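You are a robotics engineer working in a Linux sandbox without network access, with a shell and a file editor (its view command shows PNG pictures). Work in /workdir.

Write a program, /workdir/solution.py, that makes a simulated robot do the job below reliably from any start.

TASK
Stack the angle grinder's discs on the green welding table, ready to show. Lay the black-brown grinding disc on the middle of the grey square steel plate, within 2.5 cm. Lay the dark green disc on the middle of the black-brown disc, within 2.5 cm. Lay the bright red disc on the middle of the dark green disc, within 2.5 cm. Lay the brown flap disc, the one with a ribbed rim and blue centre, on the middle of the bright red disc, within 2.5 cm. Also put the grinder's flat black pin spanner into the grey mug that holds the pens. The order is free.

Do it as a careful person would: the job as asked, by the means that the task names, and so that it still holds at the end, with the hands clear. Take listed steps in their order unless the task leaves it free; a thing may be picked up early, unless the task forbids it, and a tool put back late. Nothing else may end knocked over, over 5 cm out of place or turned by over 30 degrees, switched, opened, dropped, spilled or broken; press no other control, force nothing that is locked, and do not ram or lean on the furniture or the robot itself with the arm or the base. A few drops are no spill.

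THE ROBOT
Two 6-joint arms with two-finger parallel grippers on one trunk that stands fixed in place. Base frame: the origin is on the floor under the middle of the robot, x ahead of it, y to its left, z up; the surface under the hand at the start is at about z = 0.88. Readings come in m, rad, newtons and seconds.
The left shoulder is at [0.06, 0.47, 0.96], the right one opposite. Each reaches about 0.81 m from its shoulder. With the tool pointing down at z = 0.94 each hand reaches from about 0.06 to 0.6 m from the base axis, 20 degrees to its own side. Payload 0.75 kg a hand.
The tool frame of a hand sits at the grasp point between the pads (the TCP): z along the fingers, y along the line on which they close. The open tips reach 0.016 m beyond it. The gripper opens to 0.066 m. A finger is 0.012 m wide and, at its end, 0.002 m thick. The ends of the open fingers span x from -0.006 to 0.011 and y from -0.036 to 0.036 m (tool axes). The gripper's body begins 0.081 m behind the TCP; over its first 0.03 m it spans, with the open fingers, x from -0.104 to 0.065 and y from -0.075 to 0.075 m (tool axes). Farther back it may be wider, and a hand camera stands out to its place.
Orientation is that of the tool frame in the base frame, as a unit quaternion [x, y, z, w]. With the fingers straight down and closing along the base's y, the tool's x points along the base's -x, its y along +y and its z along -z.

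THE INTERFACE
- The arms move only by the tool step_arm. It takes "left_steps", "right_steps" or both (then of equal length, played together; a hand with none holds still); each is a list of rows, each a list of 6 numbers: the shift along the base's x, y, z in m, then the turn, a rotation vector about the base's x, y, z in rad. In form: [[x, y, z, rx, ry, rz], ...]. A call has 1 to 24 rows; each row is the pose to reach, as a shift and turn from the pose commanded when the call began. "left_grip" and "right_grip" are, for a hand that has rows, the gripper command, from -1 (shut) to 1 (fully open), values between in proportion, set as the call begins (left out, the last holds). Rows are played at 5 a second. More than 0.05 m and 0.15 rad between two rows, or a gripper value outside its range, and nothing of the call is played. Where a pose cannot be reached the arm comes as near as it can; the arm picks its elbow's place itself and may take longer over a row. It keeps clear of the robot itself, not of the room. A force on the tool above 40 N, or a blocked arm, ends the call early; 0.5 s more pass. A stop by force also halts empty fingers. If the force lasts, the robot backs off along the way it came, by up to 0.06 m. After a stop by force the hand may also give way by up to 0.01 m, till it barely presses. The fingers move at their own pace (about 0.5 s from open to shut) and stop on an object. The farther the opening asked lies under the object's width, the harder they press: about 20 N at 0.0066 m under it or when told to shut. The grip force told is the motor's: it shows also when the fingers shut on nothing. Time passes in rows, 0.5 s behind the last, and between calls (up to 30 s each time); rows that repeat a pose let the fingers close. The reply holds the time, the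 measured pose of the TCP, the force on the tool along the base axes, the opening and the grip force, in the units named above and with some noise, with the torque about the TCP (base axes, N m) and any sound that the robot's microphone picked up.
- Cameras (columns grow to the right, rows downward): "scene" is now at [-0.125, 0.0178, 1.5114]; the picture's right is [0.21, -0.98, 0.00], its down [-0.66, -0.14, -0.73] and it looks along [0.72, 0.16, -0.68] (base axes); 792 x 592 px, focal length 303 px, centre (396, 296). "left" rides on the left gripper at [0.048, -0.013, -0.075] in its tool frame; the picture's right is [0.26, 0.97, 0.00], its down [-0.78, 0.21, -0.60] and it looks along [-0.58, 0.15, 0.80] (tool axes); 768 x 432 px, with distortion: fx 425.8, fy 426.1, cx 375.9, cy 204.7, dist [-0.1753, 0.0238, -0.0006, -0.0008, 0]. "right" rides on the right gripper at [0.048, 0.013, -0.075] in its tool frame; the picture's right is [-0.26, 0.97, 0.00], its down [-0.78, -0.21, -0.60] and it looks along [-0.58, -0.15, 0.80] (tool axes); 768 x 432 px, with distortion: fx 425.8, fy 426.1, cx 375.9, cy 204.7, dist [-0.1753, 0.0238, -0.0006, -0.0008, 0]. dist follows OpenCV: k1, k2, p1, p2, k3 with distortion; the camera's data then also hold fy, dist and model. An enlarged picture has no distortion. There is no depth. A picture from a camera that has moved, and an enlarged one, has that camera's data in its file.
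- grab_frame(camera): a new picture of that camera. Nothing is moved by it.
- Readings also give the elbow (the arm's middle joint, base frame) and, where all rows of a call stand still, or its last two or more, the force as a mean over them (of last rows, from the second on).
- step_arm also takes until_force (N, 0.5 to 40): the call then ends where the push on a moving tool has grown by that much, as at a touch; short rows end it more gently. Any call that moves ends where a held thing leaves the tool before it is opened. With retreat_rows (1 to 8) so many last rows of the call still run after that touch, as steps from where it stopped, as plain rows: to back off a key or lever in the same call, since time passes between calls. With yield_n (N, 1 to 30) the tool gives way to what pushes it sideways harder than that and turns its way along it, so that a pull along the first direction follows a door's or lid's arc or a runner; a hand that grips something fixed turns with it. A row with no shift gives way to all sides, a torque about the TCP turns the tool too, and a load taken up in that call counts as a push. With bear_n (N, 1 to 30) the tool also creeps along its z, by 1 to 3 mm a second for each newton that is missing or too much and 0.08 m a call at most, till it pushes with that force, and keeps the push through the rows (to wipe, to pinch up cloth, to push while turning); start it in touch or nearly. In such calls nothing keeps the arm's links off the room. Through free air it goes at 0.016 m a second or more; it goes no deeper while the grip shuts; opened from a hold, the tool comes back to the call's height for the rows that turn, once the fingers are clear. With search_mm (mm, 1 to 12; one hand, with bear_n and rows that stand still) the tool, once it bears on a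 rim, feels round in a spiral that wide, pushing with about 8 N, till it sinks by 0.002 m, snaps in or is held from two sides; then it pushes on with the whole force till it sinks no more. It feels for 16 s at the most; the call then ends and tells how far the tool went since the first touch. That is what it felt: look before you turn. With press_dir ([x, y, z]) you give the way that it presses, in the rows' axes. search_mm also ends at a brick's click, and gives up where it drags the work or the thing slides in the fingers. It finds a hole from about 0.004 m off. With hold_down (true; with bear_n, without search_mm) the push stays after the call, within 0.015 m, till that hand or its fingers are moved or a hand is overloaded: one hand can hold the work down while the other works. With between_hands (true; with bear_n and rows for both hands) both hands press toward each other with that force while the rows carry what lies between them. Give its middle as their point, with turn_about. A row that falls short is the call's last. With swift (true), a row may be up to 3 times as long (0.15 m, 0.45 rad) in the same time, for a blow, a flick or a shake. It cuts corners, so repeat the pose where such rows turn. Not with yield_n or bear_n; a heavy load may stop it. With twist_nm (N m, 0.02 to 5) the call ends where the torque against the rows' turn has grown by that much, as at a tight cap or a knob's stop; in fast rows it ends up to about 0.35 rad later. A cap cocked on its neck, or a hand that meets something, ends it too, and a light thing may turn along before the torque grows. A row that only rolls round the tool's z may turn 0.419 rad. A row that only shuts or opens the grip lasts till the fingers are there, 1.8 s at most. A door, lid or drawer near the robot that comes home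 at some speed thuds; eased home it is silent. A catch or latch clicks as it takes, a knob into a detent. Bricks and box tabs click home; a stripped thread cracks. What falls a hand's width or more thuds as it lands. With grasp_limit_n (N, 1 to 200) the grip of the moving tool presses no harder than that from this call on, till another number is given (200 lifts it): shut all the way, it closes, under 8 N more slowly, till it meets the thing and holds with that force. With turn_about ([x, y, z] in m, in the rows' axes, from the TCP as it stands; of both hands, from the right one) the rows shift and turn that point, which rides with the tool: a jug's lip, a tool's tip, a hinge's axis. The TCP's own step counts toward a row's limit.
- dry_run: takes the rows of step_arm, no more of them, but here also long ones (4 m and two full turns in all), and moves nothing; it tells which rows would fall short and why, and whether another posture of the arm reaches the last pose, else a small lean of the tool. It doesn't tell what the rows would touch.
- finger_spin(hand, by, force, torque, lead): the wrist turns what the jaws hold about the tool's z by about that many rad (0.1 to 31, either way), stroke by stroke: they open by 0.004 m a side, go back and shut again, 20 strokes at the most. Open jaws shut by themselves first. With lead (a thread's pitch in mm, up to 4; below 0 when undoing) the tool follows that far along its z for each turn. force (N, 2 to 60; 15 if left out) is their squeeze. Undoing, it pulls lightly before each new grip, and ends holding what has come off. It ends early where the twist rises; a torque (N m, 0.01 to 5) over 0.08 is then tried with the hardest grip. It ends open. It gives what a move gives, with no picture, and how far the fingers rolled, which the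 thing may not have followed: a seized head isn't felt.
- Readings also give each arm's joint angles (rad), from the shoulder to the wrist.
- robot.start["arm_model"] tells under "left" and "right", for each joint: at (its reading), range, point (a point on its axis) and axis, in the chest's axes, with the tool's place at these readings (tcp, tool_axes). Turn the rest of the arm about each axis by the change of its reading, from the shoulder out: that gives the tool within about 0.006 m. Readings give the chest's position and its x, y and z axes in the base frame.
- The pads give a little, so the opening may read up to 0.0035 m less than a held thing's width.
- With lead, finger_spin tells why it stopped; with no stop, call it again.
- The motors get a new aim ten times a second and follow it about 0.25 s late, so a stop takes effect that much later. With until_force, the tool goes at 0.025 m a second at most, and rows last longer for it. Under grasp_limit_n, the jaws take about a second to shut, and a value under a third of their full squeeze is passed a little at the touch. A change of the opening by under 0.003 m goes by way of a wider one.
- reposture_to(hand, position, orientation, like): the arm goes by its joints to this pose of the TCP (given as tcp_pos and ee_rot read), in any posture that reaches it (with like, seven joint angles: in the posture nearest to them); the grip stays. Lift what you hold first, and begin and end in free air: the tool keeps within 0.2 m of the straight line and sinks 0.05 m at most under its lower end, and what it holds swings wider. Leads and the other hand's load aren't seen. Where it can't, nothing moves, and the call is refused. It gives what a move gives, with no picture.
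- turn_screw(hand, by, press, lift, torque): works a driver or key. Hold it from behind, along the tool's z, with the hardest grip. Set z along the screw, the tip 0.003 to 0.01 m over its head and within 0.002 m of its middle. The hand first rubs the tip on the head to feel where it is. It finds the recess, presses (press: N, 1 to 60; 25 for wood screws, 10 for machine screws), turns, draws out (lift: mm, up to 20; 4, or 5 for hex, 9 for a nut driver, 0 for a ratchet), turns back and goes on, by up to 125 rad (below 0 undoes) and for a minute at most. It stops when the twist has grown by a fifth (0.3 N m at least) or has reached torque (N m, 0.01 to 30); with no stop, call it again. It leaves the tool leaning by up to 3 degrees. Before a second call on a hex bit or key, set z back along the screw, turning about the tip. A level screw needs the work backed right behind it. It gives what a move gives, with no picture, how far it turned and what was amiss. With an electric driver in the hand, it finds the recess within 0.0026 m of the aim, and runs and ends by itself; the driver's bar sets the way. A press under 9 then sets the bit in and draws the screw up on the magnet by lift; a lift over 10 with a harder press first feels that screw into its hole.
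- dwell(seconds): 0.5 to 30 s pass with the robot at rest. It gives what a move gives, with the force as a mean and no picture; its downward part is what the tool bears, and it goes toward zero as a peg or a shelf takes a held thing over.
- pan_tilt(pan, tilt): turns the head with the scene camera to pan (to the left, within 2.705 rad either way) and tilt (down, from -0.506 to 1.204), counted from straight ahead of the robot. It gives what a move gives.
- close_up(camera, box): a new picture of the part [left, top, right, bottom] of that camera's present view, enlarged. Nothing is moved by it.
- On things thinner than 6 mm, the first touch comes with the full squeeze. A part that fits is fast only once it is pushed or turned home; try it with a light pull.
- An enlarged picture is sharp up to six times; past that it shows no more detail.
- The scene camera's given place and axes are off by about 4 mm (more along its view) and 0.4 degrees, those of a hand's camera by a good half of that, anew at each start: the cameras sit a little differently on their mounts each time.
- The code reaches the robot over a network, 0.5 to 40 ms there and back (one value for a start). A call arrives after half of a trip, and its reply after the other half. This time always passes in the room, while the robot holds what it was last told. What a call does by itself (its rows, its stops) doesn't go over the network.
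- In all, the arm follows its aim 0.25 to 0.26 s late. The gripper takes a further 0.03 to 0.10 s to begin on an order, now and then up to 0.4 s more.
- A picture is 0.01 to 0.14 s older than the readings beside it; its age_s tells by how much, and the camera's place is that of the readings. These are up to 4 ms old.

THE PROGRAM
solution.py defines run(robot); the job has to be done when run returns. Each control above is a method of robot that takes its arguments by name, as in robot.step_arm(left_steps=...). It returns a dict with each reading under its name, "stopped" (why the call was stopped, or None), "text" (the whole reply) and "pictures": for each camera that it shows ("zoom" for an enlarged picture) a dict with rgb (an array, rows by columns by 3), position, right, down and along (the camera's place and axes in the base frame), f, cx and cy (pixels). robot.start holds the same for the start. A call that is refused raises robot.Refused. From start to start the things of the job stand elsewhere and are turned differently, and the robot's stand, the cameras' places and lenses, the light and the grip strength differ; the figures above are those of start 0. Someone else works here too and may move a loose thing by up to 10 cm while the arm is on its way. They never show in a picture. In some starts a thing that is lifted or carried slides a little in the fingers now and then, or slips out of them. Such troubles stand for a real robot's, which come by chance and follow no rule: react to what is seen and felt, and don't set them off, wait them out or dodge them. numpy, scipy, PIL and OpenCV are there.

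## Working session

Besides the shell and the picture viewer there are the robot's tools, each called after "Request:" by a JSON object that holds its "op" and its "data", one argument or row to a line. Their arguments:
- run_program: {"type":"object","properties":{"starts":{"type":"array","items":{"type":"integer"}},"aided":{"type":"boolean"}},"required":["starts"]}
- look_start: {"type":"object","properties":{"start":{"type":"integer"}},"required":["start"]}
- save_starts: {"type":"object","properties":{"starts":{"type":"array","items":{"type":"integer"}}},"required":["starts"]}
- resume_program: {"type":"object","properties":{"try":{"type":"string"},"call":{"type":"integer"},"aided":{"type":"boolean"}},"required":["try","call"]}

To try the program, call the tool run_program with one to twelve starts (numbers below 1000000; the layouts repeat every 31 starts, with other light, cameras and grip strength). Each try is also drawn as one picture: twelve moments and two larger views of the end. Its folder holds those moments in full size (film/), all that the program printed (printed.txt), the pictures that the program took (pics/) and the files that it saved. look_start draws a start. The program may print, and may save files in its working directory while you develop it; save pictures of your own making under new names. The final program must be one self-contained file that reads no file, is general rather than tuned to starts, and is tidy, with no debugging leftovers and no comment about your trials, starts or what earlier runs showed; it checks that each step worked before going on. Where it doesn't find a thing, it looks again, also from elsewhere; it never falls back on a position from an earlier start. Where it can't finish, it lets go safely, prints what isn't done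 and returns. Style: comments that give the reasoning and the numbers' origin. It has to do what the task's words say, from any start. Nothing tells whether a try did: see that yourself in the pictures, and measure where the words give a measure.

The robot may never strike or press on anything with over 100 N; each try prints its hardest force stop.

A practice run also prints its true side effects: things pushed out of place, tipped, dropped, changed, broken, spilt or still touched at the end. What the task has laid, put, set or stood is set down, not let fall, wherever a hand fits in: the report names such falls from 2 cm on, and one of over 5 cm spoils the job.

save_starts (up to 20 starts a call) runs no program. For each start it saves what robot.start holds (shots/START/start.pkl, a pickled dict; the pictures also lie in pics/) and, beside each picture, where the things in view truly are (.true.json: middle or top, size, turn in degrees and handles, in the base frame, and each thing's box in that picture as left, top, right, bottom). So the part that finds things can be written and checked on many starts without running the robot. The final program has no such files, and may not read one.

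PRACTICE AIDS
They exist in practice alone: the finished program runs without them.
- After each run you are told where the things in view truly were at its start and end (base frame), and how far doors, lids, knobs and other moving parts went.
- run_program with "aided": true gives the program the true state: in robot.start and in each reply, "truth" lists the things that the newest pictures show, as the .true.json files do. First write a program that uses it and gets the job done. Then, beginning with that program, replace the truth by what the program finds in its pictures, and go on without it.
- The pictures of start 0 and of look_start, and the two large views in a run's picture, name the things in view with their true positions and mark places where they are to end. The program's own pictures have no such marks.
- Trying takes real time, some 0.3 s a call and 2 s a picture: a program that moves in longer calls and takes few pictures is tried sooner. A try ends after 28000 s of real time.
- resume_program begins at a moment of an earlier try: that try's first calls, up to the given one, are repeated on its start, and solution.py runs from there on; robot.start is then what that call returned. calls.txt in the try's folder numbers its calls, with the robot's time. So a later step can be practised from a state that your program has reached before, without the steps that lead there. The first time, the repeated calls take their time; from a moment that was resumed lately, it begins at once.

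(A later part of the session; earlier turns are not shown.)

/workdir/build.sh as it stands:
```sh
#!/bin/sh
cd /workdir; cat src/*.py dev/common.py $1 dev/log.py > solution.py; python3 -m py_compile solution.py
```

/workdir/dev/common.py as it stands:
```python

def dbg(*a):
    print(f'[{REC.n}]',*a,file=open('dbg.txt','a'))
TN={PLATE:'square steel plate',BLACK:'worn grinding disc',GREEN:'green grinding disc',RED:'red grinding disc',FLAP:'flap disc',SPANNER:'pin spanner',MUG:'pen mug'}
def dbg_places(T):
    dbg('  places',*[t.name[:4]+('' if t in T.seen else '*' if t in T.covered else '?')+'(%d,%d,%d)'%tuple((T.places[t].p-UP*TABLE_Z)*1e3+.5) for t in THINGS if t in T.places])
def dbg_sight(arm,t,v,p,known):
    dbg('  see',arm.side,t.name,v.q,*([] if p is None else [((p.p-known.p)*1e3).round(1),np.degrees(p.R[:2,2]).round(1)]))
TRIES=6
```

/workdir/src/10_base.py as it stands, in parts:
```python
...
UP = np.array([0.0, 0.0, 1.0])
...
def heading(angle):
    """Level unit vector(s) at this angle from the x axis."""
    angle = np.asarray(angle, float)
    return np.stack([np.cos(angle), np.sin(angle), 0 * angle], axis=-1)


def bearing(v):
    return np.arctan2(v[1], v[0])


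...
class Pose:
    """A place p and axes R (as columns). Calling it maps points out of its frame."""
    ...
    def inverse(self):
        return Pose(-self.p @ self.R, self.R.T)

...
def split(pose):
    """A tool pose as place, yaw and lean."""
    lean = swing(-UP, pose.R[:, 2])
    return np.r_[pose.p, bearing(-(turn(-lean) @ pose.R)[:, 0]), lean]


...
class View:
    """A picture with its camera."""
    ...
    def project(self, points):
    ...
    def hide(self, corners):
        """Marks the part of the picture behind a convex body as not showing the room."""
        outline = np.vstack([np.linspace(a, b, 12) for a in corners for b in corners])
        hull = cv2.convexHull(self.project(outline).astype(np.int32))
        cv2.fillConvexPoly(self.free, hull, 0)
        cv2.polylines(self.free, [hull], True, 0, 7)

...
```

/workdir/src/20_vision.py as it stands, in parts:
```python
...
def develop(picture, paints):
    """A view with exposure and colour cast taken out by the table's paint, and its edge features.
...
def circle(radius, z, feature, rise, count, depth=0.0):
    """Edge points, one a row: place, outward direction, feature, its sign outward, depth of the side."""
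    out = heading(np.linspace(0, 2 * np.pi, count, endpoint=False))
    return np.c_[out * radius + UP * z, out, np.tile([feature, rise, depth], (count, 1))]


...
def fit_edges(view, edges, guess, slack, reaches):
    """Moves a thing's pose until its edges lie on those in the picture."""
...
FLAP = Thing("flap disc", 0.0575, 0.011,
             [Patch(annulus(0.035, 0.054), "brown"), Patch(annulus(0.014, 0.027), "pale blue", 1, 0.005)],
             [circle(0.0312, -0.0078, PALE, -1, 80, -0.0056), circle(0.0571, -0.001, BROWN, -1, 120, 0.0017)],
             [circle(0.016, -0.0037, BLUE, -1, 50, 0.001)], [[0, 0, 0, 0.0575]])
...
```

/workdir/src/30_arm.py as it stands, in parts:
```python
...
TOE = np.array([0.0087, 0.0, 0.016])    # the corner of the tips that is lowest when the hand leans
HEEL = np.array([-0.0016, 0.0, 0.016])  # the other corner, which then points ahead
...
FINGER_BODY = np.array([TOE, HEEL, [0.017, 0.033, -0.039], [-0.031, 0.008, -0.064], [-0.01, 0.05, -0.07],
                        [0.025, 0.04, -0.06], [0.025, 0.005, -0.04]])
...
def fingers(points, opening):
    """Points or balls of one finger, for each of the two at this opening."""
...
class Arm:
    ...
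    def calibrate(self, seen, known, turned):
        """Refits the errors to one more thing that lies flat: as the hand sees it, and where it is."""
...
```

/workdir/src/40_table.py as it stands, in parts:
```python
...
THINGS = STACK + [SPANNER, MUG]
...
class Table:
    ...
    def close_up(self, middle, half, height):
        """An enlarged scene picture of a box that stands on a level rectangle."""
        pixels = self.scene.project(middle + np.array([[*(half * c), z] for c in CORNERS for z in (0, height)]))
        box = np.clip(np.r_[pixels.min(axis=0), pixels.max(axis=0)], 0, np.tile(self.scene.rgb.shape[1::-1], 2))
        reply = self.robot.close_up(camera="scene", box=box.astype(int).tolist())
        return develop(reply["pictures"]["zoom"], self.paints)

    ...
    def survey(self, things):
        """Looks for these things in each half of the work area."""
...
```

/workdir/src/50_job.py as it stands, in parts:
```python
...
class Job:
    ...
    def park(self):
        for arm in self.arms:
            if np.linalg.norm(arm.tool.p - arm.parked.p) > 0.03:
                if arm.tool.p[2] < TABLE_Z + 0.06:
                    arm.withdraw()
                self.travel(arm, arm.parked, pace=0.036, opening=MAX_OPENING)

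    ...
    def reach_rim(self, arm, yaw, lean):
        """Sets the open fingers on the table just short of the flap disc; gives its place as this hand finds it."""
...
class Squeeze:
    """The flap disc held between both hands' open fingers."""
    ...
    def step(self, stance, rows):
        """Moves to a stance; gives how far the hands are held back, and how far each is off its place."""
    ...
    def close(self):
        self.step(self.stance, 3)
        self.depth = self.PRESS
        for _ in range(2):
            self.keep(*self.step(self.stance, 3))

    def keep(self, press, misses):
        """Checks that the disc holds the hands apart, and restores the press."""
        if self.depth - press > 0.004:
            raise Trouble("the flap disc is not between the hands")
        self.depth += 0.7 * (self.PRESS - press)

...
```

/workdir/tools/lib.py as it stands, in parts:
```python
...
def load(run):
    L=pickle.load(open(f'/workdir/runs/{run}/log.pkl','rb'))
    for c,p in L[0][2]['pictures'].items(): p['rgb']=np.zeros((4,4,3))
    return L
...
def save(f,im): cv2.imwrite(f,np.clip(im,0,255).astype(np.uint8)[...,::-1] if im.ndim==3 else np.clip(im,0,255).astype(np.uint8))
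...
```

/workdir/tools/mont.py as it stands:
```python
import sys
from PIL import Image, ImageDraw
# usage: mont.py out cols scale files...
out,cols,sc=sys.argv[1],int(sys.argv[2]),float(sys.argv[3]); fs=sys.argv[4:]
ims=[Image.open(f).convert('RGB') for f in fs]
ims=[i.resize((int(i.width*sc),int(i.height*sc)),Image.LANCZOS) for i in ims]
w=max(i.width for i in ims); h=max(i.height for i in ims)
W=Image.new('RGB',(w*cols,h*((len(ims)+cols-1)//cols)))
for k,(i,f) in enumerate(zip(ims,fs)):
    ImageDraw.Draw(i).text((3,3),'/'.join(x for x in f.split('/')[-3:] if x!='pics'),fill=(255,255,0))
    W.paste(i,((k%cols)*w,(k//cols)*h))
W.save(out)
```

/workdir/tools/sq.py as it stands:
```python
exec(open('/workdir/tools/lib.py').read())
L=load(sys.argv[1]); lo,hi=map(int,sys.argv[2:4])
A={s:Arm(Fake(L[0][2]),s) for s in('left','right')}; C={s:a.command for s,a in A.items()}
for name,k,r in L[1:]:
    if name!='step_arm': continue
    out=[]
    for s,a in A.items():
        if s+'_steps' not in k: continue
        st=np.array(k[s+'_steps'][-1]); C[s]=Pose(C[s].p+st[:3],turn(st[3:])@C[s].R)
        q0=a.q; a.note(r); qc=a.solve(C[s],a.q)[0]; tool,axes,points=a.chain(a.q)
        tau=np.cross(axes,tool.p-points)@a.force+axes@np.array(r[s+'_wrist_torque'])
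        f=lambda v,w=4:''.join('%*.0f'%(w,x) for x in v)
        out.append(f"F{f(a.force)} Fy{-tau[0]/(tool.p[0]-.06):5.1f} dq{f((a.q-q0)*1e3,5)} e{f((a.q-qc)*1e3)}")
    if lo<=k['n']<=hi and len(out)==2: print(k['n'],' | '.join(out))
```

```bash
cd /workdir; cat tools/stiff.py tools/tau.py | head -70
```

```text
exec(open('/workdir/tools/lib.py').read())
for run in sys.argv[1:]:
    L=load(run)
    for side in ('left','right'):
        rows=[]
        a=Arm(Fake(L[0][2]),side); cmd=a.command; ok=False
        for name,k,r in L[1:]:
            if name!='step_arm' or side+'_steps' not in k: continue
            s=np.array(k[side+'_steps'][-1]); cmd=Pose(cmd.p+s[:3],turn(s[3:])@cmd.R)
            q0=a.q; a.note(r)
            if r['stopped']: cmd=a.chain(a.q)[0]; ok=True; continue
            qc=a.solve(cmd,a.q)[0]
            tool,axes,points=a.chain(a.q)
            tau=np.cross(axes,tool.p-points)@a.force+axes@np.array(r[side+'_wrist_torque'])
            g=np.zeros(6)
            for kg, place, n in ((0.8, points[2], 2), (0.55, points[4], 3), (0.9, tool([0, 0, -0.11]), 6)):
                g[:n] -= 9.81 * kg * np.cross(axes[:n], place - points[:n])[:, 2]
            rows.append((a.q-qc,tau,g,np.full(6,k['n']),a.q-q0))
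        D=np.array(rows)
        if len(D)<20: continue
        d=np.diff(D,axis=0); m=d[:,3,0]==1
        out=[];res=[];sag=[]
        for j in range(6):
            A=np.c_[d[m,1,j],d[m,2,j]]; y=d[m,0,j]
            c=least_squares(lambda c:A@c-y,[0,0],loss='cauchy',f_scale=.002).x; out.append(1/c[0]); sag.append(c[1]); res.append(np.median(abs(A@c-y))*1e3)
        fr=[np.median(abs(D[abs(D[:,4,j])>.05,1,j])) for j in range(6)]
        print(run,side,len(D),'Kp',np.round(out),'sag',np.round(sag,4),'res',np.round(res,1),'fric',np.round(fr,1))
exec(open('/workdir/tools/lib.py').read())
L=load(sys.argv[1])
for side in ('left','right'):
    a=Arm(Fake(L[0][2]),side); cmd=a.command
    for name,k,r in L[1:]:
        if name!='step_arm' or side+'_steps' not in k: continue
        s=np.array(k[side+'_steps'][-1]); cmd=Pose(cmd.p+s[:3],turn(s[3:])@cmd.R)
        a.note(r)
        qc=a.solve(cmd,a.q)[0]
        tool,axes,points=a.chain(a.q)
        tau=np.cross(axes,tool.p-points)@a.force+axes@np.array(r[side+'_wrist_torque'])
        print(side[0],k['n'],'d%.3f'%np.linalg.norm(points[4]-points[1]),'F%.0f'%np.linalg.norm(a.force),a.force,r[side+'_wrist_torque'],tau.round(1),((a.q-qc)*1e3).round(0))
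```

```bash
cd /workdir; head -50 runs/015_start0/calls.txt | cut -c1-150 | tail -22; python3 - <<'E'
exec(open('/workdir/tools/lib.py').read())
L=load('015_start0')
last=None
for n,k,r in L:
    for t in r.get('truth') or []:
        if t['name']=='flap disc':
            s=(t['centre'],t['yaw'],t['tilt'])
            if s!=last: print(k.get('n'),s)
            last=s
E
python3 tools/stiff.py 015_start0 015_start4 014_start0; python3 tools/sq.py 015_start0 36 41
```

```text
29 51.4 s step_arm
30 51.4 s grab_frame
31 53.4 s step_arm
32 55.0 s step_arm
33 55.9 s step_arm
34 56.8 s step_arm
35 57.9 s step_arm
36 58.9 s step_arm
37 60.2 s step_arm
38 61.5 s step_arm
39 62.9 s step_arm
40 64.6 s step_arm
41 66.1 s step_arm
42 66.1 s close_up
43 67.1 s step_arm
44 67.1 s grab_frame
45 69.2 s step_arm
46 70.5 s step_arm
47 71.4 s step_arm
48 72.4 s step_arm
49 73.5 s step_arm
50 74.4 s step_arm
None ([0.311, 0.108, 0.885], 80.0, 0)
37 ([0.312, 0.107, 0.885], 81.0, 0)
38 ([0.313, 0.106, 0.885], 83.0, 0)
39 ([0.313, 0.106, 0.886], 83.0, 0)
40 ([0.313, 0.109, 0.885], 84.0, 0)
60 ([0.313, 0.108, 0.885], 84.0, 0)
61 ([0.315, 0.109, 0.885], 84.0, 0)
62 ([0.316, 0.108, 0.886], 84.0, 0)
64 ([0.315, 0.11, 0.885], 83.0, 0)
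85 ([0.316, 0.109, 0.885], 84.0, 0)
86 ([0.317, 0.108, 0.885], 84.0, 0)
87 ([0.318, 0.109, 0.886], 84.0, 0)
88 ([0.318, 0.109, 0.885], 84.0, 0)
89 ([0.316, 0.111, 0.885], 83.0, 0)
112 ([0.316, 0.11, 0.885], 83.0, 0)
113 ([0.318, 0.11, 0.885], 83.0, 0)
114 ([0.318, 0.11, 0.885], 84.0, 0)
116 ([0.318, 0.111, 0.885], 83.0, 0)
139 ([0.318, 0.11, 0.885], 83.0, 0)
140 ([0.319, 0.11, 0.885], 84.0, 0)
141 ([0.32, 0.11, 0.885], 84.0, 0)
142 ([0.319, 0.111, 0.885], 83.0, 0)
164 ([0.319, 0.11, 0.885], 84.0, 0)
165 ([0.321, 0.111, 0.885], 83.0, 0)
166 ([0.322, 0.11, 0.885], 83.0, 0)
168 ([0.32, 0.113, 0.885], 82.0, 0)
190 ([0.32, 0.113, 0.885], 83.0, 0)
191 ([0.322, 0.113, 0.885], 83.0, 0)
192 ([0.323, 0.113, 0.885], 83.0, 0)
193 ([0.322, 0.114, 0.885], 83.0, 0)
215 ([0.322, 0.113, 0.885], 83.0, 0)
216 ([0.324, 0.113, 0.885], 84.0, 0)
217 ([0.325, 0.113, 0.886], 84.0, 0)
218 ([0.323, 0.116, 0.885], 84.0, 0)
241 ([0.323, 0.115, 0.885], 85.0, 0)
242 ([0.325, 0.115, 0.885], 86.0, 0)
243 ([0.325, 0.115, 0.886], 86.0, 0)
244 ([0.326, 0.115, 0.886], 86.0, 0)
245 ([0.325, 0.117, 0.885], 86.0, 0)
266 ([0.326, 0.115, 0.885], 86.0, 0)
267 ([0.328, 0.116, 0.885], 86.0, 0)
268 ([0.328, 0.116, 0.886], 86.0, 0)
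269 ([0.329, 0.116, 0.886], 87.0, 0)
270 ([0.328, 0.115, 0.892], 87.0, 3)
272 ([0.353, 0.107, 0.9], 87.0, 2)
273 ([0.312, 0.108, 0.896], 87.0, 1)
274 ([0.29, 0.136, 0.899], 87.0, 3)
275 ([0.312, 0.107, 0.897], 87.0, 4)
276 ([0.341, 0.127, 0.901], 87.0, 2)
277 ([0.316, 0.128, 0.896], 87.0, 1)
278 ([0.292, 0.127, 0.896], 87.0, 1)
279 ([0.335, 0.107, 0.901], 87.0, 3)
280 ([0.312, 0.107, 0.896], 87.0, 1)
282 ([0.311, 0.107, 0.891], 87.0, 1)
283 ([0.311, 0.107, 0.887], 87.0, 1)
284 ([0.311, 0.107, 0.885], 87.0, 0)
285 ([0.31, 0.107, 0.885], 87.0, 0)
286 ([0.311, 0.107, 0.885], 87.0, 0)
307 ([0.311, 0.107, 0.885], 88.0, 0)
308 ([0.312, 0.107, 0.885], 88.0, 0)
309 ([0.312, 0.106, 0.885], 88.0, 0)
310 ([0.312, 0.106, 0.886], 88.0, 0)
311 ([0.312, 0.106, 0.894], 88.0, 4)
312 ([0.312, 0.106, 0.894], 88.0, 3)
313 ([0.352, 0.107, 0.9], 88.0, 1)
314 ([0.311, 0.108, 0.896], 88.0, 1)
315 ([0.29, 0.136, 0.9], 88.0, 2)
316 ([0.306, 0.118, 0.885], 89.0, 0)
338 ([0.307, 0.116, 0.885], 89.0, 0)
340 ([0.307, 0.116, 0.886], 89.0, 0)
341 ([0.307, 0.116, 0.894], 89.0, 2)
343 ([0.351, 0.107, 0.9], 89.0, 2)
344 ([0.35, 0.107, 0.885], 89.0, 0)
364 ([0.349, 0.107, 0.885], 89.0, 0)
365 ([0.35, 0.106, 0.885], 88.0, 0)
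366 ([0.35, 0.106, 0.886], 89.0, 1)
368 ([0.35, 0.105, 0.894], 89.0, 2)
370 ([0.351, 0.107, 0.898], 89.0, 1)
371 ([0.312, 0.107, 0.898], 89.0, 1)
372 ([0.29, 0.137, 0.9], 89.0, 2)
373 ([0.312, 0.108, 0.898], 89.0, 3)
374 ([0.318, 0.112, 0.885], 88.0, 0)
395 ([0.318, 0.111, 0.885], 88.0, 0)
396 ([0.32, 0.111, 0.885], 88.0, 0)
398 ([0.319, 0.111, 0.892], 88.0, 1)
400 ([0.352, 0.107, 0.899], 89.0, 3)
401 ([0.313, 0.108, 0.895], 89.0, 1)
402 ([0.291, 0.136, 0.897], 89.0, 2)
403 ([0.311, 0.108, 0.895], 89.0, 2)
404 ([0.341, 0.127, 0.899], 89.0, 2)
405 ([0.316, 0.127, 0.894], 89.0, 0)
406 ([0.291, 0.126, 0.895], 89.0, 1)
407 ([0.291, 0.126, 0.885], 89.0, 0)
015_start0 left 229 Kp [ 499.  426.  609.  614. 4045.   74.] sag [   0.        0.0015    0.0128   -0.1233    0.0311 1120.0251] res [2.1 2.6 2.  4.5 3.6 4.3] fric [0.6 0.9 3.6 0.4 1.9 0. ]
015_start0 right 239 Kp [ 1319.  1090.   585.  -928. -2318.   -38.] sag [  0.      -0.0034   0.0007  -0.0565  -0.077  746.762 ] res [1.5 3.8 3.2 4.2 5.2 4. ] fric [1.3 1.1 4.9 0.2 3.3 0.1]
015_start4 left 316 Kp [  441.   412.   616.  -738. 56627.    30.] sag [   0.       -0.0008    0.0127   -0.0022    0.0631 -951.4177] res [2.2 4.8 2.3 4.  4.1 4.4] fric [0.6 1.  4.1 0.5 2.  0.1]
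015_start4 right 335 Kp [ 1173.  1027.   692. -2440.  -989.   -76.] sag [   0.       -0.0792   -0.0015   -0.033     0.0301 -261.4505] res [1.4 7.8 3.2 3.5 3.9 3.3] fric [1.8 1.6 5.2 0.5 3.6 0.1]
014_start0 left 312 Kp [ 427.  398.  535. 2615. 1126.   42.] sag [  0.      -0.0097   0.0014  -0.058    0.1304 879.4607] res [2.5 3.3 2.5 4.  3.1 4.6] fric [0.9 1.1 2.9 0.4 2.  0.1]
014_start0 right 322 Kp [ 939.  809.  598. 1245. -840.  -63.] sag [ 0.     -0.0026 -0.0139 -0.0262  0.0665 28.5553] res [2.1 4.  3.  4.2 4.1 3.8] fric [3.1 1.5 4.1 0.6 3.  0.1]
37 F -10   9   1 Fy -2.5 dq   17   12  -18   -9   -5   25 e -11   7  15  20   7 -35 | F -10 -18  -1 Fy -2.7 dq    6   15  -32  -13   19   20 e -10   6  21  28  -4 -34
38 F  -9  16   2 Fy  4.0 dq    4    5  -10  -14    1   15 e -18   4  16   9  14 -33 | F -11 -24   2 Fy  1.7 dq   -0   12  -21  -26   11   23 e -15   6  21  10   1 -24
39 F  -6  11  -1 Fy  3.7 dq    1   -0   -1   -4   -1    5 e -16  12  11   4  10 -27 | F  -1 -10   2 Fy  7.9 dq   -0    2   -6   -6    7    7 e -14  19  12   3  10 -15
40 F   1  -1 -10 Fy  0.9 dq   11  -20  -22  -33   27   62 e  -5  38  10  14   0 -19 | F   1   1  -9 Fy  1.7 dq    7   -8  -20   -4   19   17 e  -6  51  14  19  -4 -24
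41 F   8  -8  -4 Fy  2.6 dq  -72 -104   17  -71  110   37 e   2  33  -1   4   1  -8 | F  10  17  -3 Fy  2.9 dq  -34 -111   89    6   39  -25 e  -3  48  -2  15  -1 -16
```

```bash
cd /workdir; python3 - <<'E'
exec(open('/workdir/tools/lib.py').read())
import re
for run in ['013_start0','013_start4','014_start0','014_start4','015_start4']:
    L=load(run); tr={}; cur=None
    for n,k,r in L:
        for t in r.get('truth') or []:
            if t['name']=='flap disc': cur=(t['centre'],t['yaw'])
        tr[k.get('n',0)]=cur
    lines=open(f'runs/{run}/dbg.txt').read().split('\n'); P=open(f'runs/{run}/printed.txt').read().split('\n')
    i=0; want=False
    print(run)
    for l in lines:
        if '---' in l: want=2
        elif want and ' sq ' in l:
            want-=1
            if not want: print('  ',tr[int(l[1:l.index(']')])],P[i][:130].replace('the flap disc is not between the hands','LOST')); i+=1
E
```

```text
013_start0
   ([0.313, 0.105, 0.885], 81.0) --- 0.0045 0
   ([0.313, 0.106, 0.885], 82.0) closed tilt 0 z [0.88, 0.891] w 0.0661 0.0661 F 17 18
   ([0.32, 0.105, 0.885], 96.0) lift tilt 1 z [0.885, 0.898] w 0.0661 0.0661 F 13 14
   ([0.324, 0.092, 0.885], 78.0) out tilt 1 z [0.904, 0.917] w 0.0661 0.0661 F 18 17
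   ([0.354, 0.059, 0.889], 85.0) back tilt 1 z [0.902, 0.917] w 0.0661 0.0661 F 12 26
013_start4
   ([0.335, 0.13, 0.885], 5.0) --- 0.0045 0
   ([0.381, 0.085, 0.889], 4.0) closed tilt 0 z [0.88, 0.891] w 0.066 0.066 F 14 28
   ([0.384, 0.088, 0.889], -14.0) lift tilt 2 z [0.882, 0.898] w 0.066 0.066 F 12 13
   ([0.391, 0.093, 0.889], -14.0) out tilt 1 z [0.903, 0.918] w 0.066 0.066 F 19 19
014_start0
   ([0.314, 0.107, 0.885], 83.0) 0.0045 0 0.066 0.066 0 | LOST F 0
   ([0.317, 0.109, 0.886], 83.0) 0.008 0 0.066 0.066 0 | (tilt 4 z 0.881) 0 0 0 0 1 0 0 0 (tilt 2 z 0.89) OK F 37
   ([0.315, 0.107, 0.885], 84.0) 0.006 0.004 0.066 0.066 0 | LOST F 0
   ([0.318, 0.109, 0.886], 83.0) 0.006 0 0.016 0.016 0 | LOST F 0
   ([0.32, 0.111, 0.885], 91.0) 0.006 0 0.066 0.002 0 | (tilt 5 z 0.88) 0 -0 -0 -0 LOST F 32
   ([0.317, 0.112, 0.885], 92.0) 0.006 0 0.066 0.066 0.002 | (tilt 4 z 0.882) 1 1 1 0 1 0 0 0 (tilt 1 z 0.892) OK F 34
   ([0.313, 0.107, 0.885], 92.0) 0.006 0 0.04 0.04 0 | LOST F 0
   ([0.316, 0.108, 0.885], 105.0) 0.0045 0 0.066 0.066 0 | (tilt 3 z 0.883) 0 0 0 0 0 0 0 0 (tilt 4 z 0.886) OK F 31
   ([0.316, 0.106, 0.885], 106.0) 0.008 0 0.066 0.066 0 | (tilt 2 z 0.882) 0 0 0 0 0 0 0 -0 (tilt 2 z 0.89) OK F 36
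   ([0.315, 0.106, 0.885], 108.0) 0.006 0.004 0.066 0.066 0 | (tilt 3 z 0.882) 1 1 1 1 1 1 1 1 (tilt 2 z 0.89) OK F 31
   ([0.314, 0.107, 0.885], 109.0) 0.006 0 0.016 0.016 0 | LOST F 0
   ([0.318, 0.108, 0.885], 122.0) 0.006 0 0.066 0.002 0 | (tilt 4 z 0.879) -0 -0 -0 LOST F 26
   ([0.31, 0.141, 0.885], 123.0) 0.006 0 0.066 0.066 0.002 | (tilt 4 z 0.882) 0 0 0 0 0 0 0 0 (tilt 3 z 0.889) OK F 33
   ([0.314, 0.106, 0.886], 124.0) 0.006 0 0.04 0.04 0 | LOST F 0
014_start4
   ([0.336, 0.13, 0.885], 5.0) 0.0045 0 0.066 0.066 0 | (tilt 3 z 0.883) 1 1 1 1 1 1 1 1 (tilt 3 z 0.888) OK F 37
   ([0.337, 0.129, 0.886], 4.0) 0.008 0 0.066 0.066 0 | (tilt 1 z 0.884) 0 0 a move was stopped: stopped in row 6 (right hand): the force on the tool passed its l
   ([0.334, 0.169, 0.885], 2.0) 0.006 0.004 0.066 0.066 0 | LOST F 0
   ([0.336, 0.169, 0.885], 2.0) 0.006 0 0.016 0.016 0 | LOST F 0
   ([0.343, 0.171, 0.885], 33.0) 0.006 0 0.066 0.002 0 | LOST F 0
   ([0.344, 0.169, 0.885], 33.0) 0.006 0 0.066 0.066 0.002 | (tilt 2 z 0.886) 1 1 1 1 1 1 1 1 (tilt 1 z 0.891) OK F 38
   ([0.336, 0.13, 0.885], 33.0) 0.006 0 0.04 0.04 0 | LOST F 0
   ([0.337, 0.13, 0.885], 32.0) 0.0045 0 0.066 0.066 0 | (tilt 2 z 0.884) 1 1 1 1 1 1 1 1 (tilt 1 z 0.89) OK F 37
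   ([0.336, 0.13, 0.885], 32.0) 0.008 0 0.066 0.066 0 | (tilt 1 z 0.885) 1 1 a move was stopped: stopped in row 6 (right hand): the force on the tool passed its l
   ([0.335, 0.171, 0.885], 32.0) 0.006 0.004 0.066 0.066 0 | (tilt 1 z 0.886) 1 1 1 1 1 1 1 1 (tilt 2 z 0.89) OK F 38
   ([0.335, 0.131, 0.885], 32.0) 0.006 0 0.016 0.016 0 | LOST F 0
   ([0.342, 0.133, 0.885], 62.0) 0.006 0 0.066 0.002 0 | (tilt 3 z 0.88) 3 LOST F 25
   ([0.373, 0.128, 0.885], 62.0) 0.006 0 0.066 0.066 0.002 | (tilt 3 z 0.883) 0 0 0 0 0 0 0 0 (tilt 2 z 0.89) OK F 39
   ([0.335, 0.13, 0.885], 63.0) 0.006 0 0.04 0.04 0 | LOST F 0
015_start4
   ([0.335, 0.129, 0.885], 5.0) 0.0045 0 0 0 0.002 | (tilt 2 z 0.885) . . . . . . . . (tilt 2 z 0.89) (0.066, 0.066) OK F 34
   ([0.333, 0.13, 0.885], 4.0) 0.0045 0 0.0645 0 0.002 | (0.066, 0.066, 0.0, 0.1) (tilt 3 z 0.885) . . . . . . . . (tilt 1 z 0.891) (0.066, 0.066) OK F 35
   ([0.335, 0.131, 0.885], 4.0) 0.0045 0 0.0645 0 0 | (0.066, 0.066, 0.0, 0.3) (tilt 3 z 0.882) . . . . . . . . (tilt 1 z 0.889) (0.066, 0.066) OK F 34
   ([0.334, 0.13, 0.885], 4.0) 0.003 0 0.0645 0 0.002 | (0.066, 0.066, 0.0, 0.0) (tilt 0 z 0.88) . LOST F 26
   ([0.335, 0.13, 0.885], 4.0) 0.003 0 0 0 0.002 | (tilt 1 z 0.887) . . . . . . . . (tilt 0 z 0.88) (0.066, 0.066) LOST F 31
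   ([0.355, 0.13, 0.885], 3.0) 0.003 0 0.0635 0 0.002 | (0.066, 0.066, 0.0, 0.0) (tilt 0 z 0.88) . LOST F 25
   ([0.358, 0.132, 0.885], 3.0) 0.003 0 0 0 0 | (tilt 1 z 0.886) . . LOST F 29
   ([0.368, 0.132, 0.885], 2.0) 0.0045 0 0 0 0.002 | (tilt 3 z 0.883) . . . . . . . . (tilt 1 z 0.891) (0.066, 0.066) OK F 36
   ([0.336, 0.132, 0.885], 3.0) 0.0045 0 0.0645 0 0.002 | (0.066, 0.066, 0.1, 0.0) (tilt 4 z 0.883) . . . . . . . . (tilt 1 z 0.891) (0.066, 0.066) OK F 36
   ([0.334, 0.13, 0.885], 2.0) 0.0045 0 0.0645 0 0 | (0.066, 0.066, 0.1, 0.0) (tilt 3 z 0.883) . . . . . . . . (tilt 1 z 0.889) (0.066, 0.066) OK F 34
   ([0.334, 0.131, 0.885], 2.0) 0.003 0 0.0645 0 0.002 | (0.066, 0.066, 0.0, 0.0) (tilt 3 z 0.884) . . . . . . . . (tilt 1 z 0.89) (0.066, 0.066) OK F 32
   ([0.336, 0.13, 0.885], 2.0) 0.003 0 0 0 0.002 | (tilt 1 z 0.888) . . . . . . . . (tilt 0 z 0.891) (0.066, 0.066) OK F 32
   ([0.335, 0.131, 0.885], 2.0) 0.003 0 0.0635 0 0.002 | (0.066, 0.066, 0.1, 0.1) (tilt 2 z 0.887) . . . . . . . . (tilt 1 z 0.891) (0.066, 0.066) OK F 33
   ([0.334, 0.131, 0.885], 1.0) 0.003 0 0 0 0 | (tilt 3 z 0.884) . . . . . . . . (tilt 1 z 0.889) (0.066, 0.066) OK F 33
```

```bash
cd /workdir; cat > dev/log.py <<'E'

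# ---- dev only
import pickle, traceback, time, glob, os
np.set_printoptions(suppress=True, precision=4, linewidth=170, legacy='1.25')
class Rec:
    def __init__(s, robot):
        s._r=robot; s.start=robot.start; s.Refused=robot.Refused; s.old={}
        if globals().get('REPLAY'):
            d='/workdir/runs/'+REPLAY[0]; L=pickle.load(open(d+'/log.pkl','rb')); s.start=L[0][2]
            for p in s.start['pictures'].values(): p['rgb']=np.zeros((4,4,3))
            fs=[f for f in sorted(glob.glob(d+'/pics/*.png'),key=lambda f:int(os.path.basename(f).split('_')[0])) if not os.path.basename(f).startswith('000')]
            for name,k,r in L[1:]:
                if name.startswith('mark') or k['n']>REPLAY[1]: continue
                if name in('grab_frame','close_up'): list(r['pictures'].values())[0]['rgb']=cv2.imread(fs.pop(0))[...,::-1]
                s.old[k['n']]=(name,k,r)
        s.log=[('start',{},s.strip(s.start))]; s.truth={}; s.upd(s.start); s.n=0; s.last=s.start
    def strip(s,r):
        r=dict(r); r['pictures']={c:{k:v for k,v in p.items() if k!='rgb'} for c,p in r.get('pictures',{}).items()}; return r
    def upd(s,r):
        for t in r.get('truth') or []: s.truth[t['name']]=t
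    def mark(s,tag,**k): s.log.append(('mark:'+tag,dict(k,n=s.n),{}))
    def __getattr__(s,name):
        f=getattr(s._r,name)
        def g(**k):
            if s.n+1 in s.old:
                nm,k0,r=s.old[s.n+1]; assert nm==name,(s.n+1,nm,name)
                for key in k:
                    if key.endswith('steps') and abs(np.array(k[key][-1])-k0[key][-1]).max()>2e-4: dbg('REPLAY differs',np.array(k[key][-1])-k0[key][-1])
            else: r=f(**k)
            s.n+=1; s.log.append((name,dict(k,n=s.n),s.strip(r))); s.upd(r)
            if 'time_s' in r: s.last=r
            return r
        return g
_run=run
def run(robot):
    global REC
    REC=Rec(robot)
    try: _run(REC)
    except Exception: print('CRASH', traceback.format_exc())
    finally: pickle.dump(REC.log,open('log.pkl','wb'))
E
cat > dev/exp_flap3.py <<'E'
REPLAY=('015_start0',39)
def run(robot):
    job=Job(robot); job.park(); job.table.survey(THINGS)
    for arm in job.arms: job.calibrate(arm); job.park()
    L,R=job.arms; T=job.table; home=T.places[FLAP].p.copy(); off=home-robot.truth['flap disc']['centre']
    def tr():
        t=robot.truth['flap disc']; return t['centre'],t['yaw'],t['tilt'],t['foot_top_z']
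    def shots():
        T.close_up(T.places[FLAP].p-UP*.01,np.array([.065,.075]),.03)
        for a in (L,R): robot.grab_frame(camera=a.side)
    first=np.r_[T.places[FLAP].p,-np.pi/2,.61,.61]
    found = {arm: job.reach_rim(arm, first[3] + np.pi * i, first[4 + i]) for i, arm in enumerate(job.arms)}
    first[:3] = np.mean(list(found.values()), axis=0)
    hold = Squeeze(job, {arm: centre - first[:3]+UP*.002 for arm, centre in found.items()}, first)
    hold.close()
    shots()
    for i in range(1,9):
        p,m=hold.step(first+[0,0,.0015*i,0,0,0],1)
        print(robot.n,'%.1f'%(p*1e3),*[(x*1e3).round(1) for x in m.values()],*tr())
        if i%2==0: shots()
E
./build.sh dev/exp_flap3.py
```

```text
(no output)
```

Request:
{"op": "resume_program", "data": {
  "try": "015_start0",
  "call": 39,
  "aided": true
}}

```text
start 0: the program ran to its end; ended at 77 s after 23 calls; force stops 0; side effects: none; picture: runs/016_start0/film.png
truly, at the start (base frame, m): worn grinding disc middle [0.375, 0.391, 0.882], turned 13.0 degrees; square steel plate middle [0.444, -0.003, 0.883], turned -90.0 degrees; green grinding disc middle [0.32, -0.05, 0.882], turned -90.0 degrees; red grinding disc middle [0.369, -0.281, 0.883], turned -18.0 degrees; flap disc middle [0.311, 0.108, 0.885], turned 80.0 degrees; pin spanner middle [0.381, -0.13, 0.881], turned -90.0 degrees; pen mug middle [0.565, -0.243, 0.931], turned -90.0 degrees; blue paint pen middle [0.544, -0.205, 0.955], turned -85.0 degrees; green paint pen middle [0.557, -0.209, 0.95], turned -85.0 degrees; yellow paint pen middle [0.569, -0.243, 0.95], turned -85.0 degrees; gun hose middle [0.631, 0.084, 0.928]; earth lead middle [0.607, 0.123, 0.892]
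truly, at the end (base frame, m): worn grinding disc middle [0.375, 0.391, 0.882], turned 13.0 degrees; square steel plate middle [0.444, -0.003, 0.883], turned -90.0 degrees; green grinding disc middle [0.32, -0.05, 0.882], turned -90.0 degrees; red grinding disc middle [0.369, -0.281, 0.883], turned -18.0 degrees; flap disc middle [0.313, 0.108, 0.885], turned 83.0 degrees; pin spanner middle [0.381, -0.13, 0.881], turned -90.0 degrees; pen mug middle [0.565, -0.243, 0.931], turned -90.0 degrees; earth lead middle [0.607, 0.123, 0.892]; gun hose middle [0.631, 0.084, 0.928]; gun trigger middle [0.637, 0.173, 0.898], slid to -0.0 (shut 0.0, open 0.005); welder cord middle [0.622, 0.302, 0.905]; welding gun middle [0.639, 0.165, 0.898], turned -114.0 degrees; blue paint pen middle [0.544, -0.205, 0.955], turned -85.0 degrees; green paint pen middle [0.557, -0.209, 0.95], turned -85.0 degrees; earth clamp lever middle [0.686, 0.074, 0.896], turned to -0.0 degrees (shut 0.0, open 22.0); earth clamp middle [0.706, 0.07, 0.895], turned -111.0 degrees
truly, parts that move: gun trigger slides from 0 (shut) to 5 (open) mm: -0 at the start, -0 to -0 on the way, -0 at the end; earth clamp lever turns from 0 (shut) to 22 (open) degrees: -0 at the start, -0 to -0 on the way, -0 at the end
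43 4.6 [ 2.4 -0.5 -2.8] [ 3.6 -0.2 -2.6] [0.314, 0.107, 0.886] 84.0 0 [0.88, 0.892]
44 4.6 [ 2.6 -0.5 -4. ] [ 3.9 -0.2 -3.8] [0.314, 0.107, 0.886] 84.0 0 [0.88, 0.891]
48 4.5 [ 2.6 -0.4 -5.2] [ 4.1  0.1 -4.2] [0.314, 0.107, 0.886] 83.0 1 [0.88, 0.892]
49 4.5 [ 2.2 -0.4 -4.7] [ 4.  -0.  -5.3] [0.314, 0.107, 0.885] 83.0 0 [0.88, 0.891]
53 3.0 [ 1.5 -2.4 -3.1] [ 2.3  1.  -5.6] [0.313, 0.108, 0.886] 83.0 0 [0.88, 0.891]
54 1.1 [ 0.9 -3.7 -2.5] [ 0.1  3.4 -3.7] [0.313, 0.108, 0.885] 83.0 0 [0.88, 0.891]
58 1.3 [ 0.1 -3.6 -3.4] [-0.3  3.3 -4.3] [0.313, 0.108, 0.885] 83.0 0 [0.88, 0.891]
59 0.8 [ 0.4 -4.2 -2.1] [-1.   3.6 -4.6] [0.313, 0.108, 0.885] 83.0 0 [0.88, 0.891]
```

```bash
cd /workdir; ls runs/016_start0/pics; grep -c REPLAY runs/016_start0/dbg.txt; P=runs/016_start0/pics; f=($(ls $P/*.png | tail -15)); python3 tools/mont.py /tmp/m.png 3 0.8 ${f[0]} ${f[1]} ${f[2]} ${f[6]} ${f[7]} ${f[8]} ${f[9]} ${f[10]} ${f[11]}
```

```text
051_zoom.json
051_zoom.png
053_left.json
053_left.png
054_right.json
054_right.png
057_zoom.json
057_zoom.png
058_left.json
058_left.png
059_right.json
059_right.png
062_zoom.json
062_zoom.png
063_left.json
063_left.png
064_right.json
064_right.png
068_zoom.json
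068_zoom.png
069_left.json
069_left.png
070_right.json
070_right.png
073_zoom.json
073_zoom.png
074_left.json
074_left.png
075_right.json
075_right.png
0
```

View /tmp/m.png

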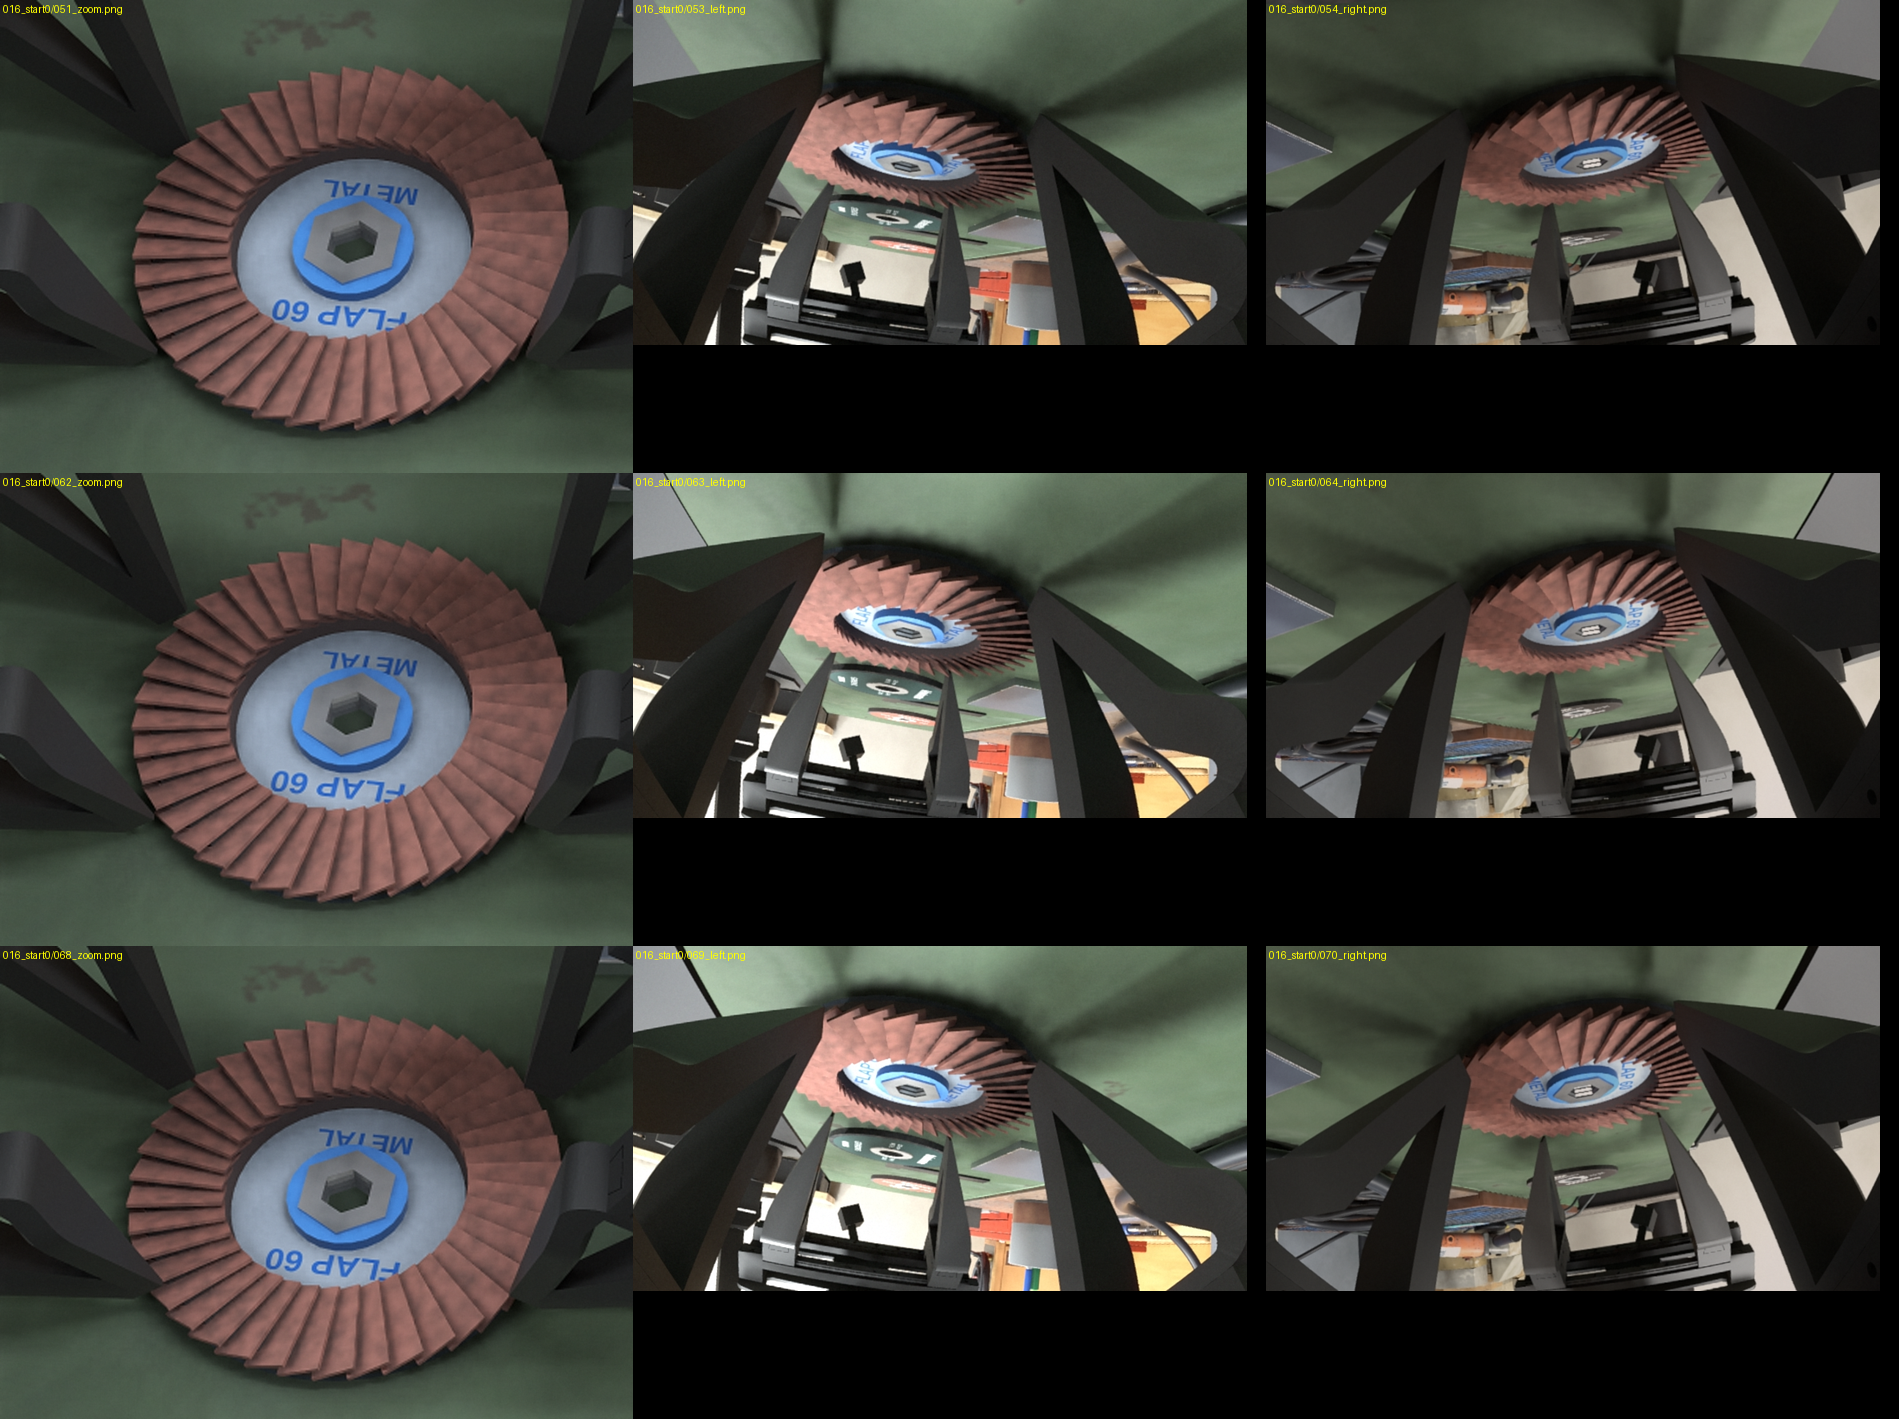

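```bash
cd /workdir; grep mount runs/016_start0/dbg.txt | tail -4; cat > tools/tips.py <<'E'
exec(open('/workdir/tools/lib.py').read())
run=sys.argv[1]; L=load(run)
fs=sorted(glob.glob(f'/workdir/runs/{run}/pics/*.png'))
calls=[(k,r) for n,k,r in L if n in('grab_frame','close_up')][-len(fs):]
mount={}; corr={}
raw={k['n']:r for n,k,r in L if n=='grab_frame'}
for n,k,r in L:
    if n=='mark:look':
        mount[k['side']]=Pose(*k['mount']); corr[k['side']]=View(dict(raw[k['n']]['pictures'][k['side']],rgb=np.zeros((2,2,3)))).pose.inverse()*Pose(*k['pose'])
ims=[]
for f,(k,r) in zip(fs,calls):
    s=k['camera']
    if s=='scene': continue
    v=develop(dict(r['pictures'][s],rgb=cv2.imread(f)[...,::-1]),[]); cam=v.pose*corr[s]
    v.pose=mount[s]
    for c in fingers(FINGER_BODY,.066): v.hide(c)
    v.pose=cam
    t=[t for t in r['truth'] if t['name']=='flap disc'][0]
    p,sh=fit_edges(v,np.vstack(FLAP.core+FLAP.edges),Pose(np.r_[t['centre'][:2],.891]+[.003,-.005,0]),[.02,.02,.02,.05,.05,1e-3],[.006,.004,.002,.001])
    tool=p.inverse()*cam*mount[s].inverse()
    out=[]
    for h in fingers([HEEL],.066):
        q=tool(h)[0]; out.append('r %.1f az %4.0f z %.1f'%(np.hypot(*q[:2])*1e3,np.degrees(bearing(q)),q[2]*1e3+11))
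    print(k['n'],s,round(sh,2),*out,np.degrees(split(tool)[3:]).round(1),sep=' | ')
    im=v.rgb.copy()
    for z,c in((0,(255,255,0)),(-.011,(0,255,255))):
        for x in v.project(p(.0575*heading(np.linspace(0,6.28,120))+UP*z)): cv2.circle(im,tuple(int(a) for a in x),1,c,-1)
    for h in fingers([HEEL,TOE],.066):
        for x in v.project(p(tool(h))): cv2.circle(im,tuple(int(a) for a in x),2,(255,0,0),-1)
    ims.append(im[30:290,150:600])
save('/tmp/m.png',cv2.resize(np.vstack([np.hstack(ims[i:i+2]) for i in(0,4)])*1.5,None,fx=2,fy=2))
E
python3 tools/tips.py 016_start0
```

```text
[17]    mount right [-2.1 -0.9 -1.8] 65
[19]    mount right [-2.  -1.  -1.8] 64
[22]    mount left [-0.7  2.1 -0.8] 62
[30]    mount right [-2.1 -1.  -1.8] 62
41 | left | 0.6 | r 59.9 az   57 z 6.8 | r 60.0 az  124 z 6.2 | [-90.1 -34.3  -0.5   0. ]
42 | right | 0.64 | r 59.6 az -123 z 6.4 | r 59.5 az  -56 z 6.2 | [90.6 34.3  0.6 -0. ]
46 | left | 0.6 | r 59.3 az   57 z 6.8 | r 59.6 az  124 z 6.6 | [-89.8 -34.1  -0.3   0. ]
47 | right | 0.6 | r 59.2 az -123 z 7.8 | r 59.3 az  -56 z 7.4 | [90.5 34.2  0.7 -0. ]
51 | left | 0.57 | r 59.1 az   57 z 9.7 | r 59.6 az  124 z 9.2 | [-89.9 -34.2  -0.6   0. ]
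52 | right | 0.61 | r 59.6 az -123 z 9.5 | r 59.5 az  -56 z 9.2 | [90.5 34.2  0.6 -0. ]
56 | left | 0.56 | r 55.4 az   54 z 15.1 | r 55.9 az  127 z 14.5 | [-90.  -34.7  -0.5   0. ]
57 | right | 0.61 | r 58.9 az -126 z 14.4 | r 56.4 az  -56 z 13.9 | [90.4 34.9  0.8 -0. ]
61 | left | 0.62 | r 55.2 az   54 z 18.1 | r 56.0 az  127 z 18.2 | [-89.8 -34.8  -0.    0. ]
62 | right | 0.62 | r 59.4 az -127 z 16.4 | r 55.3 az  -57 z 16.0 | [90.7 35.   0.8 -0. ]
```

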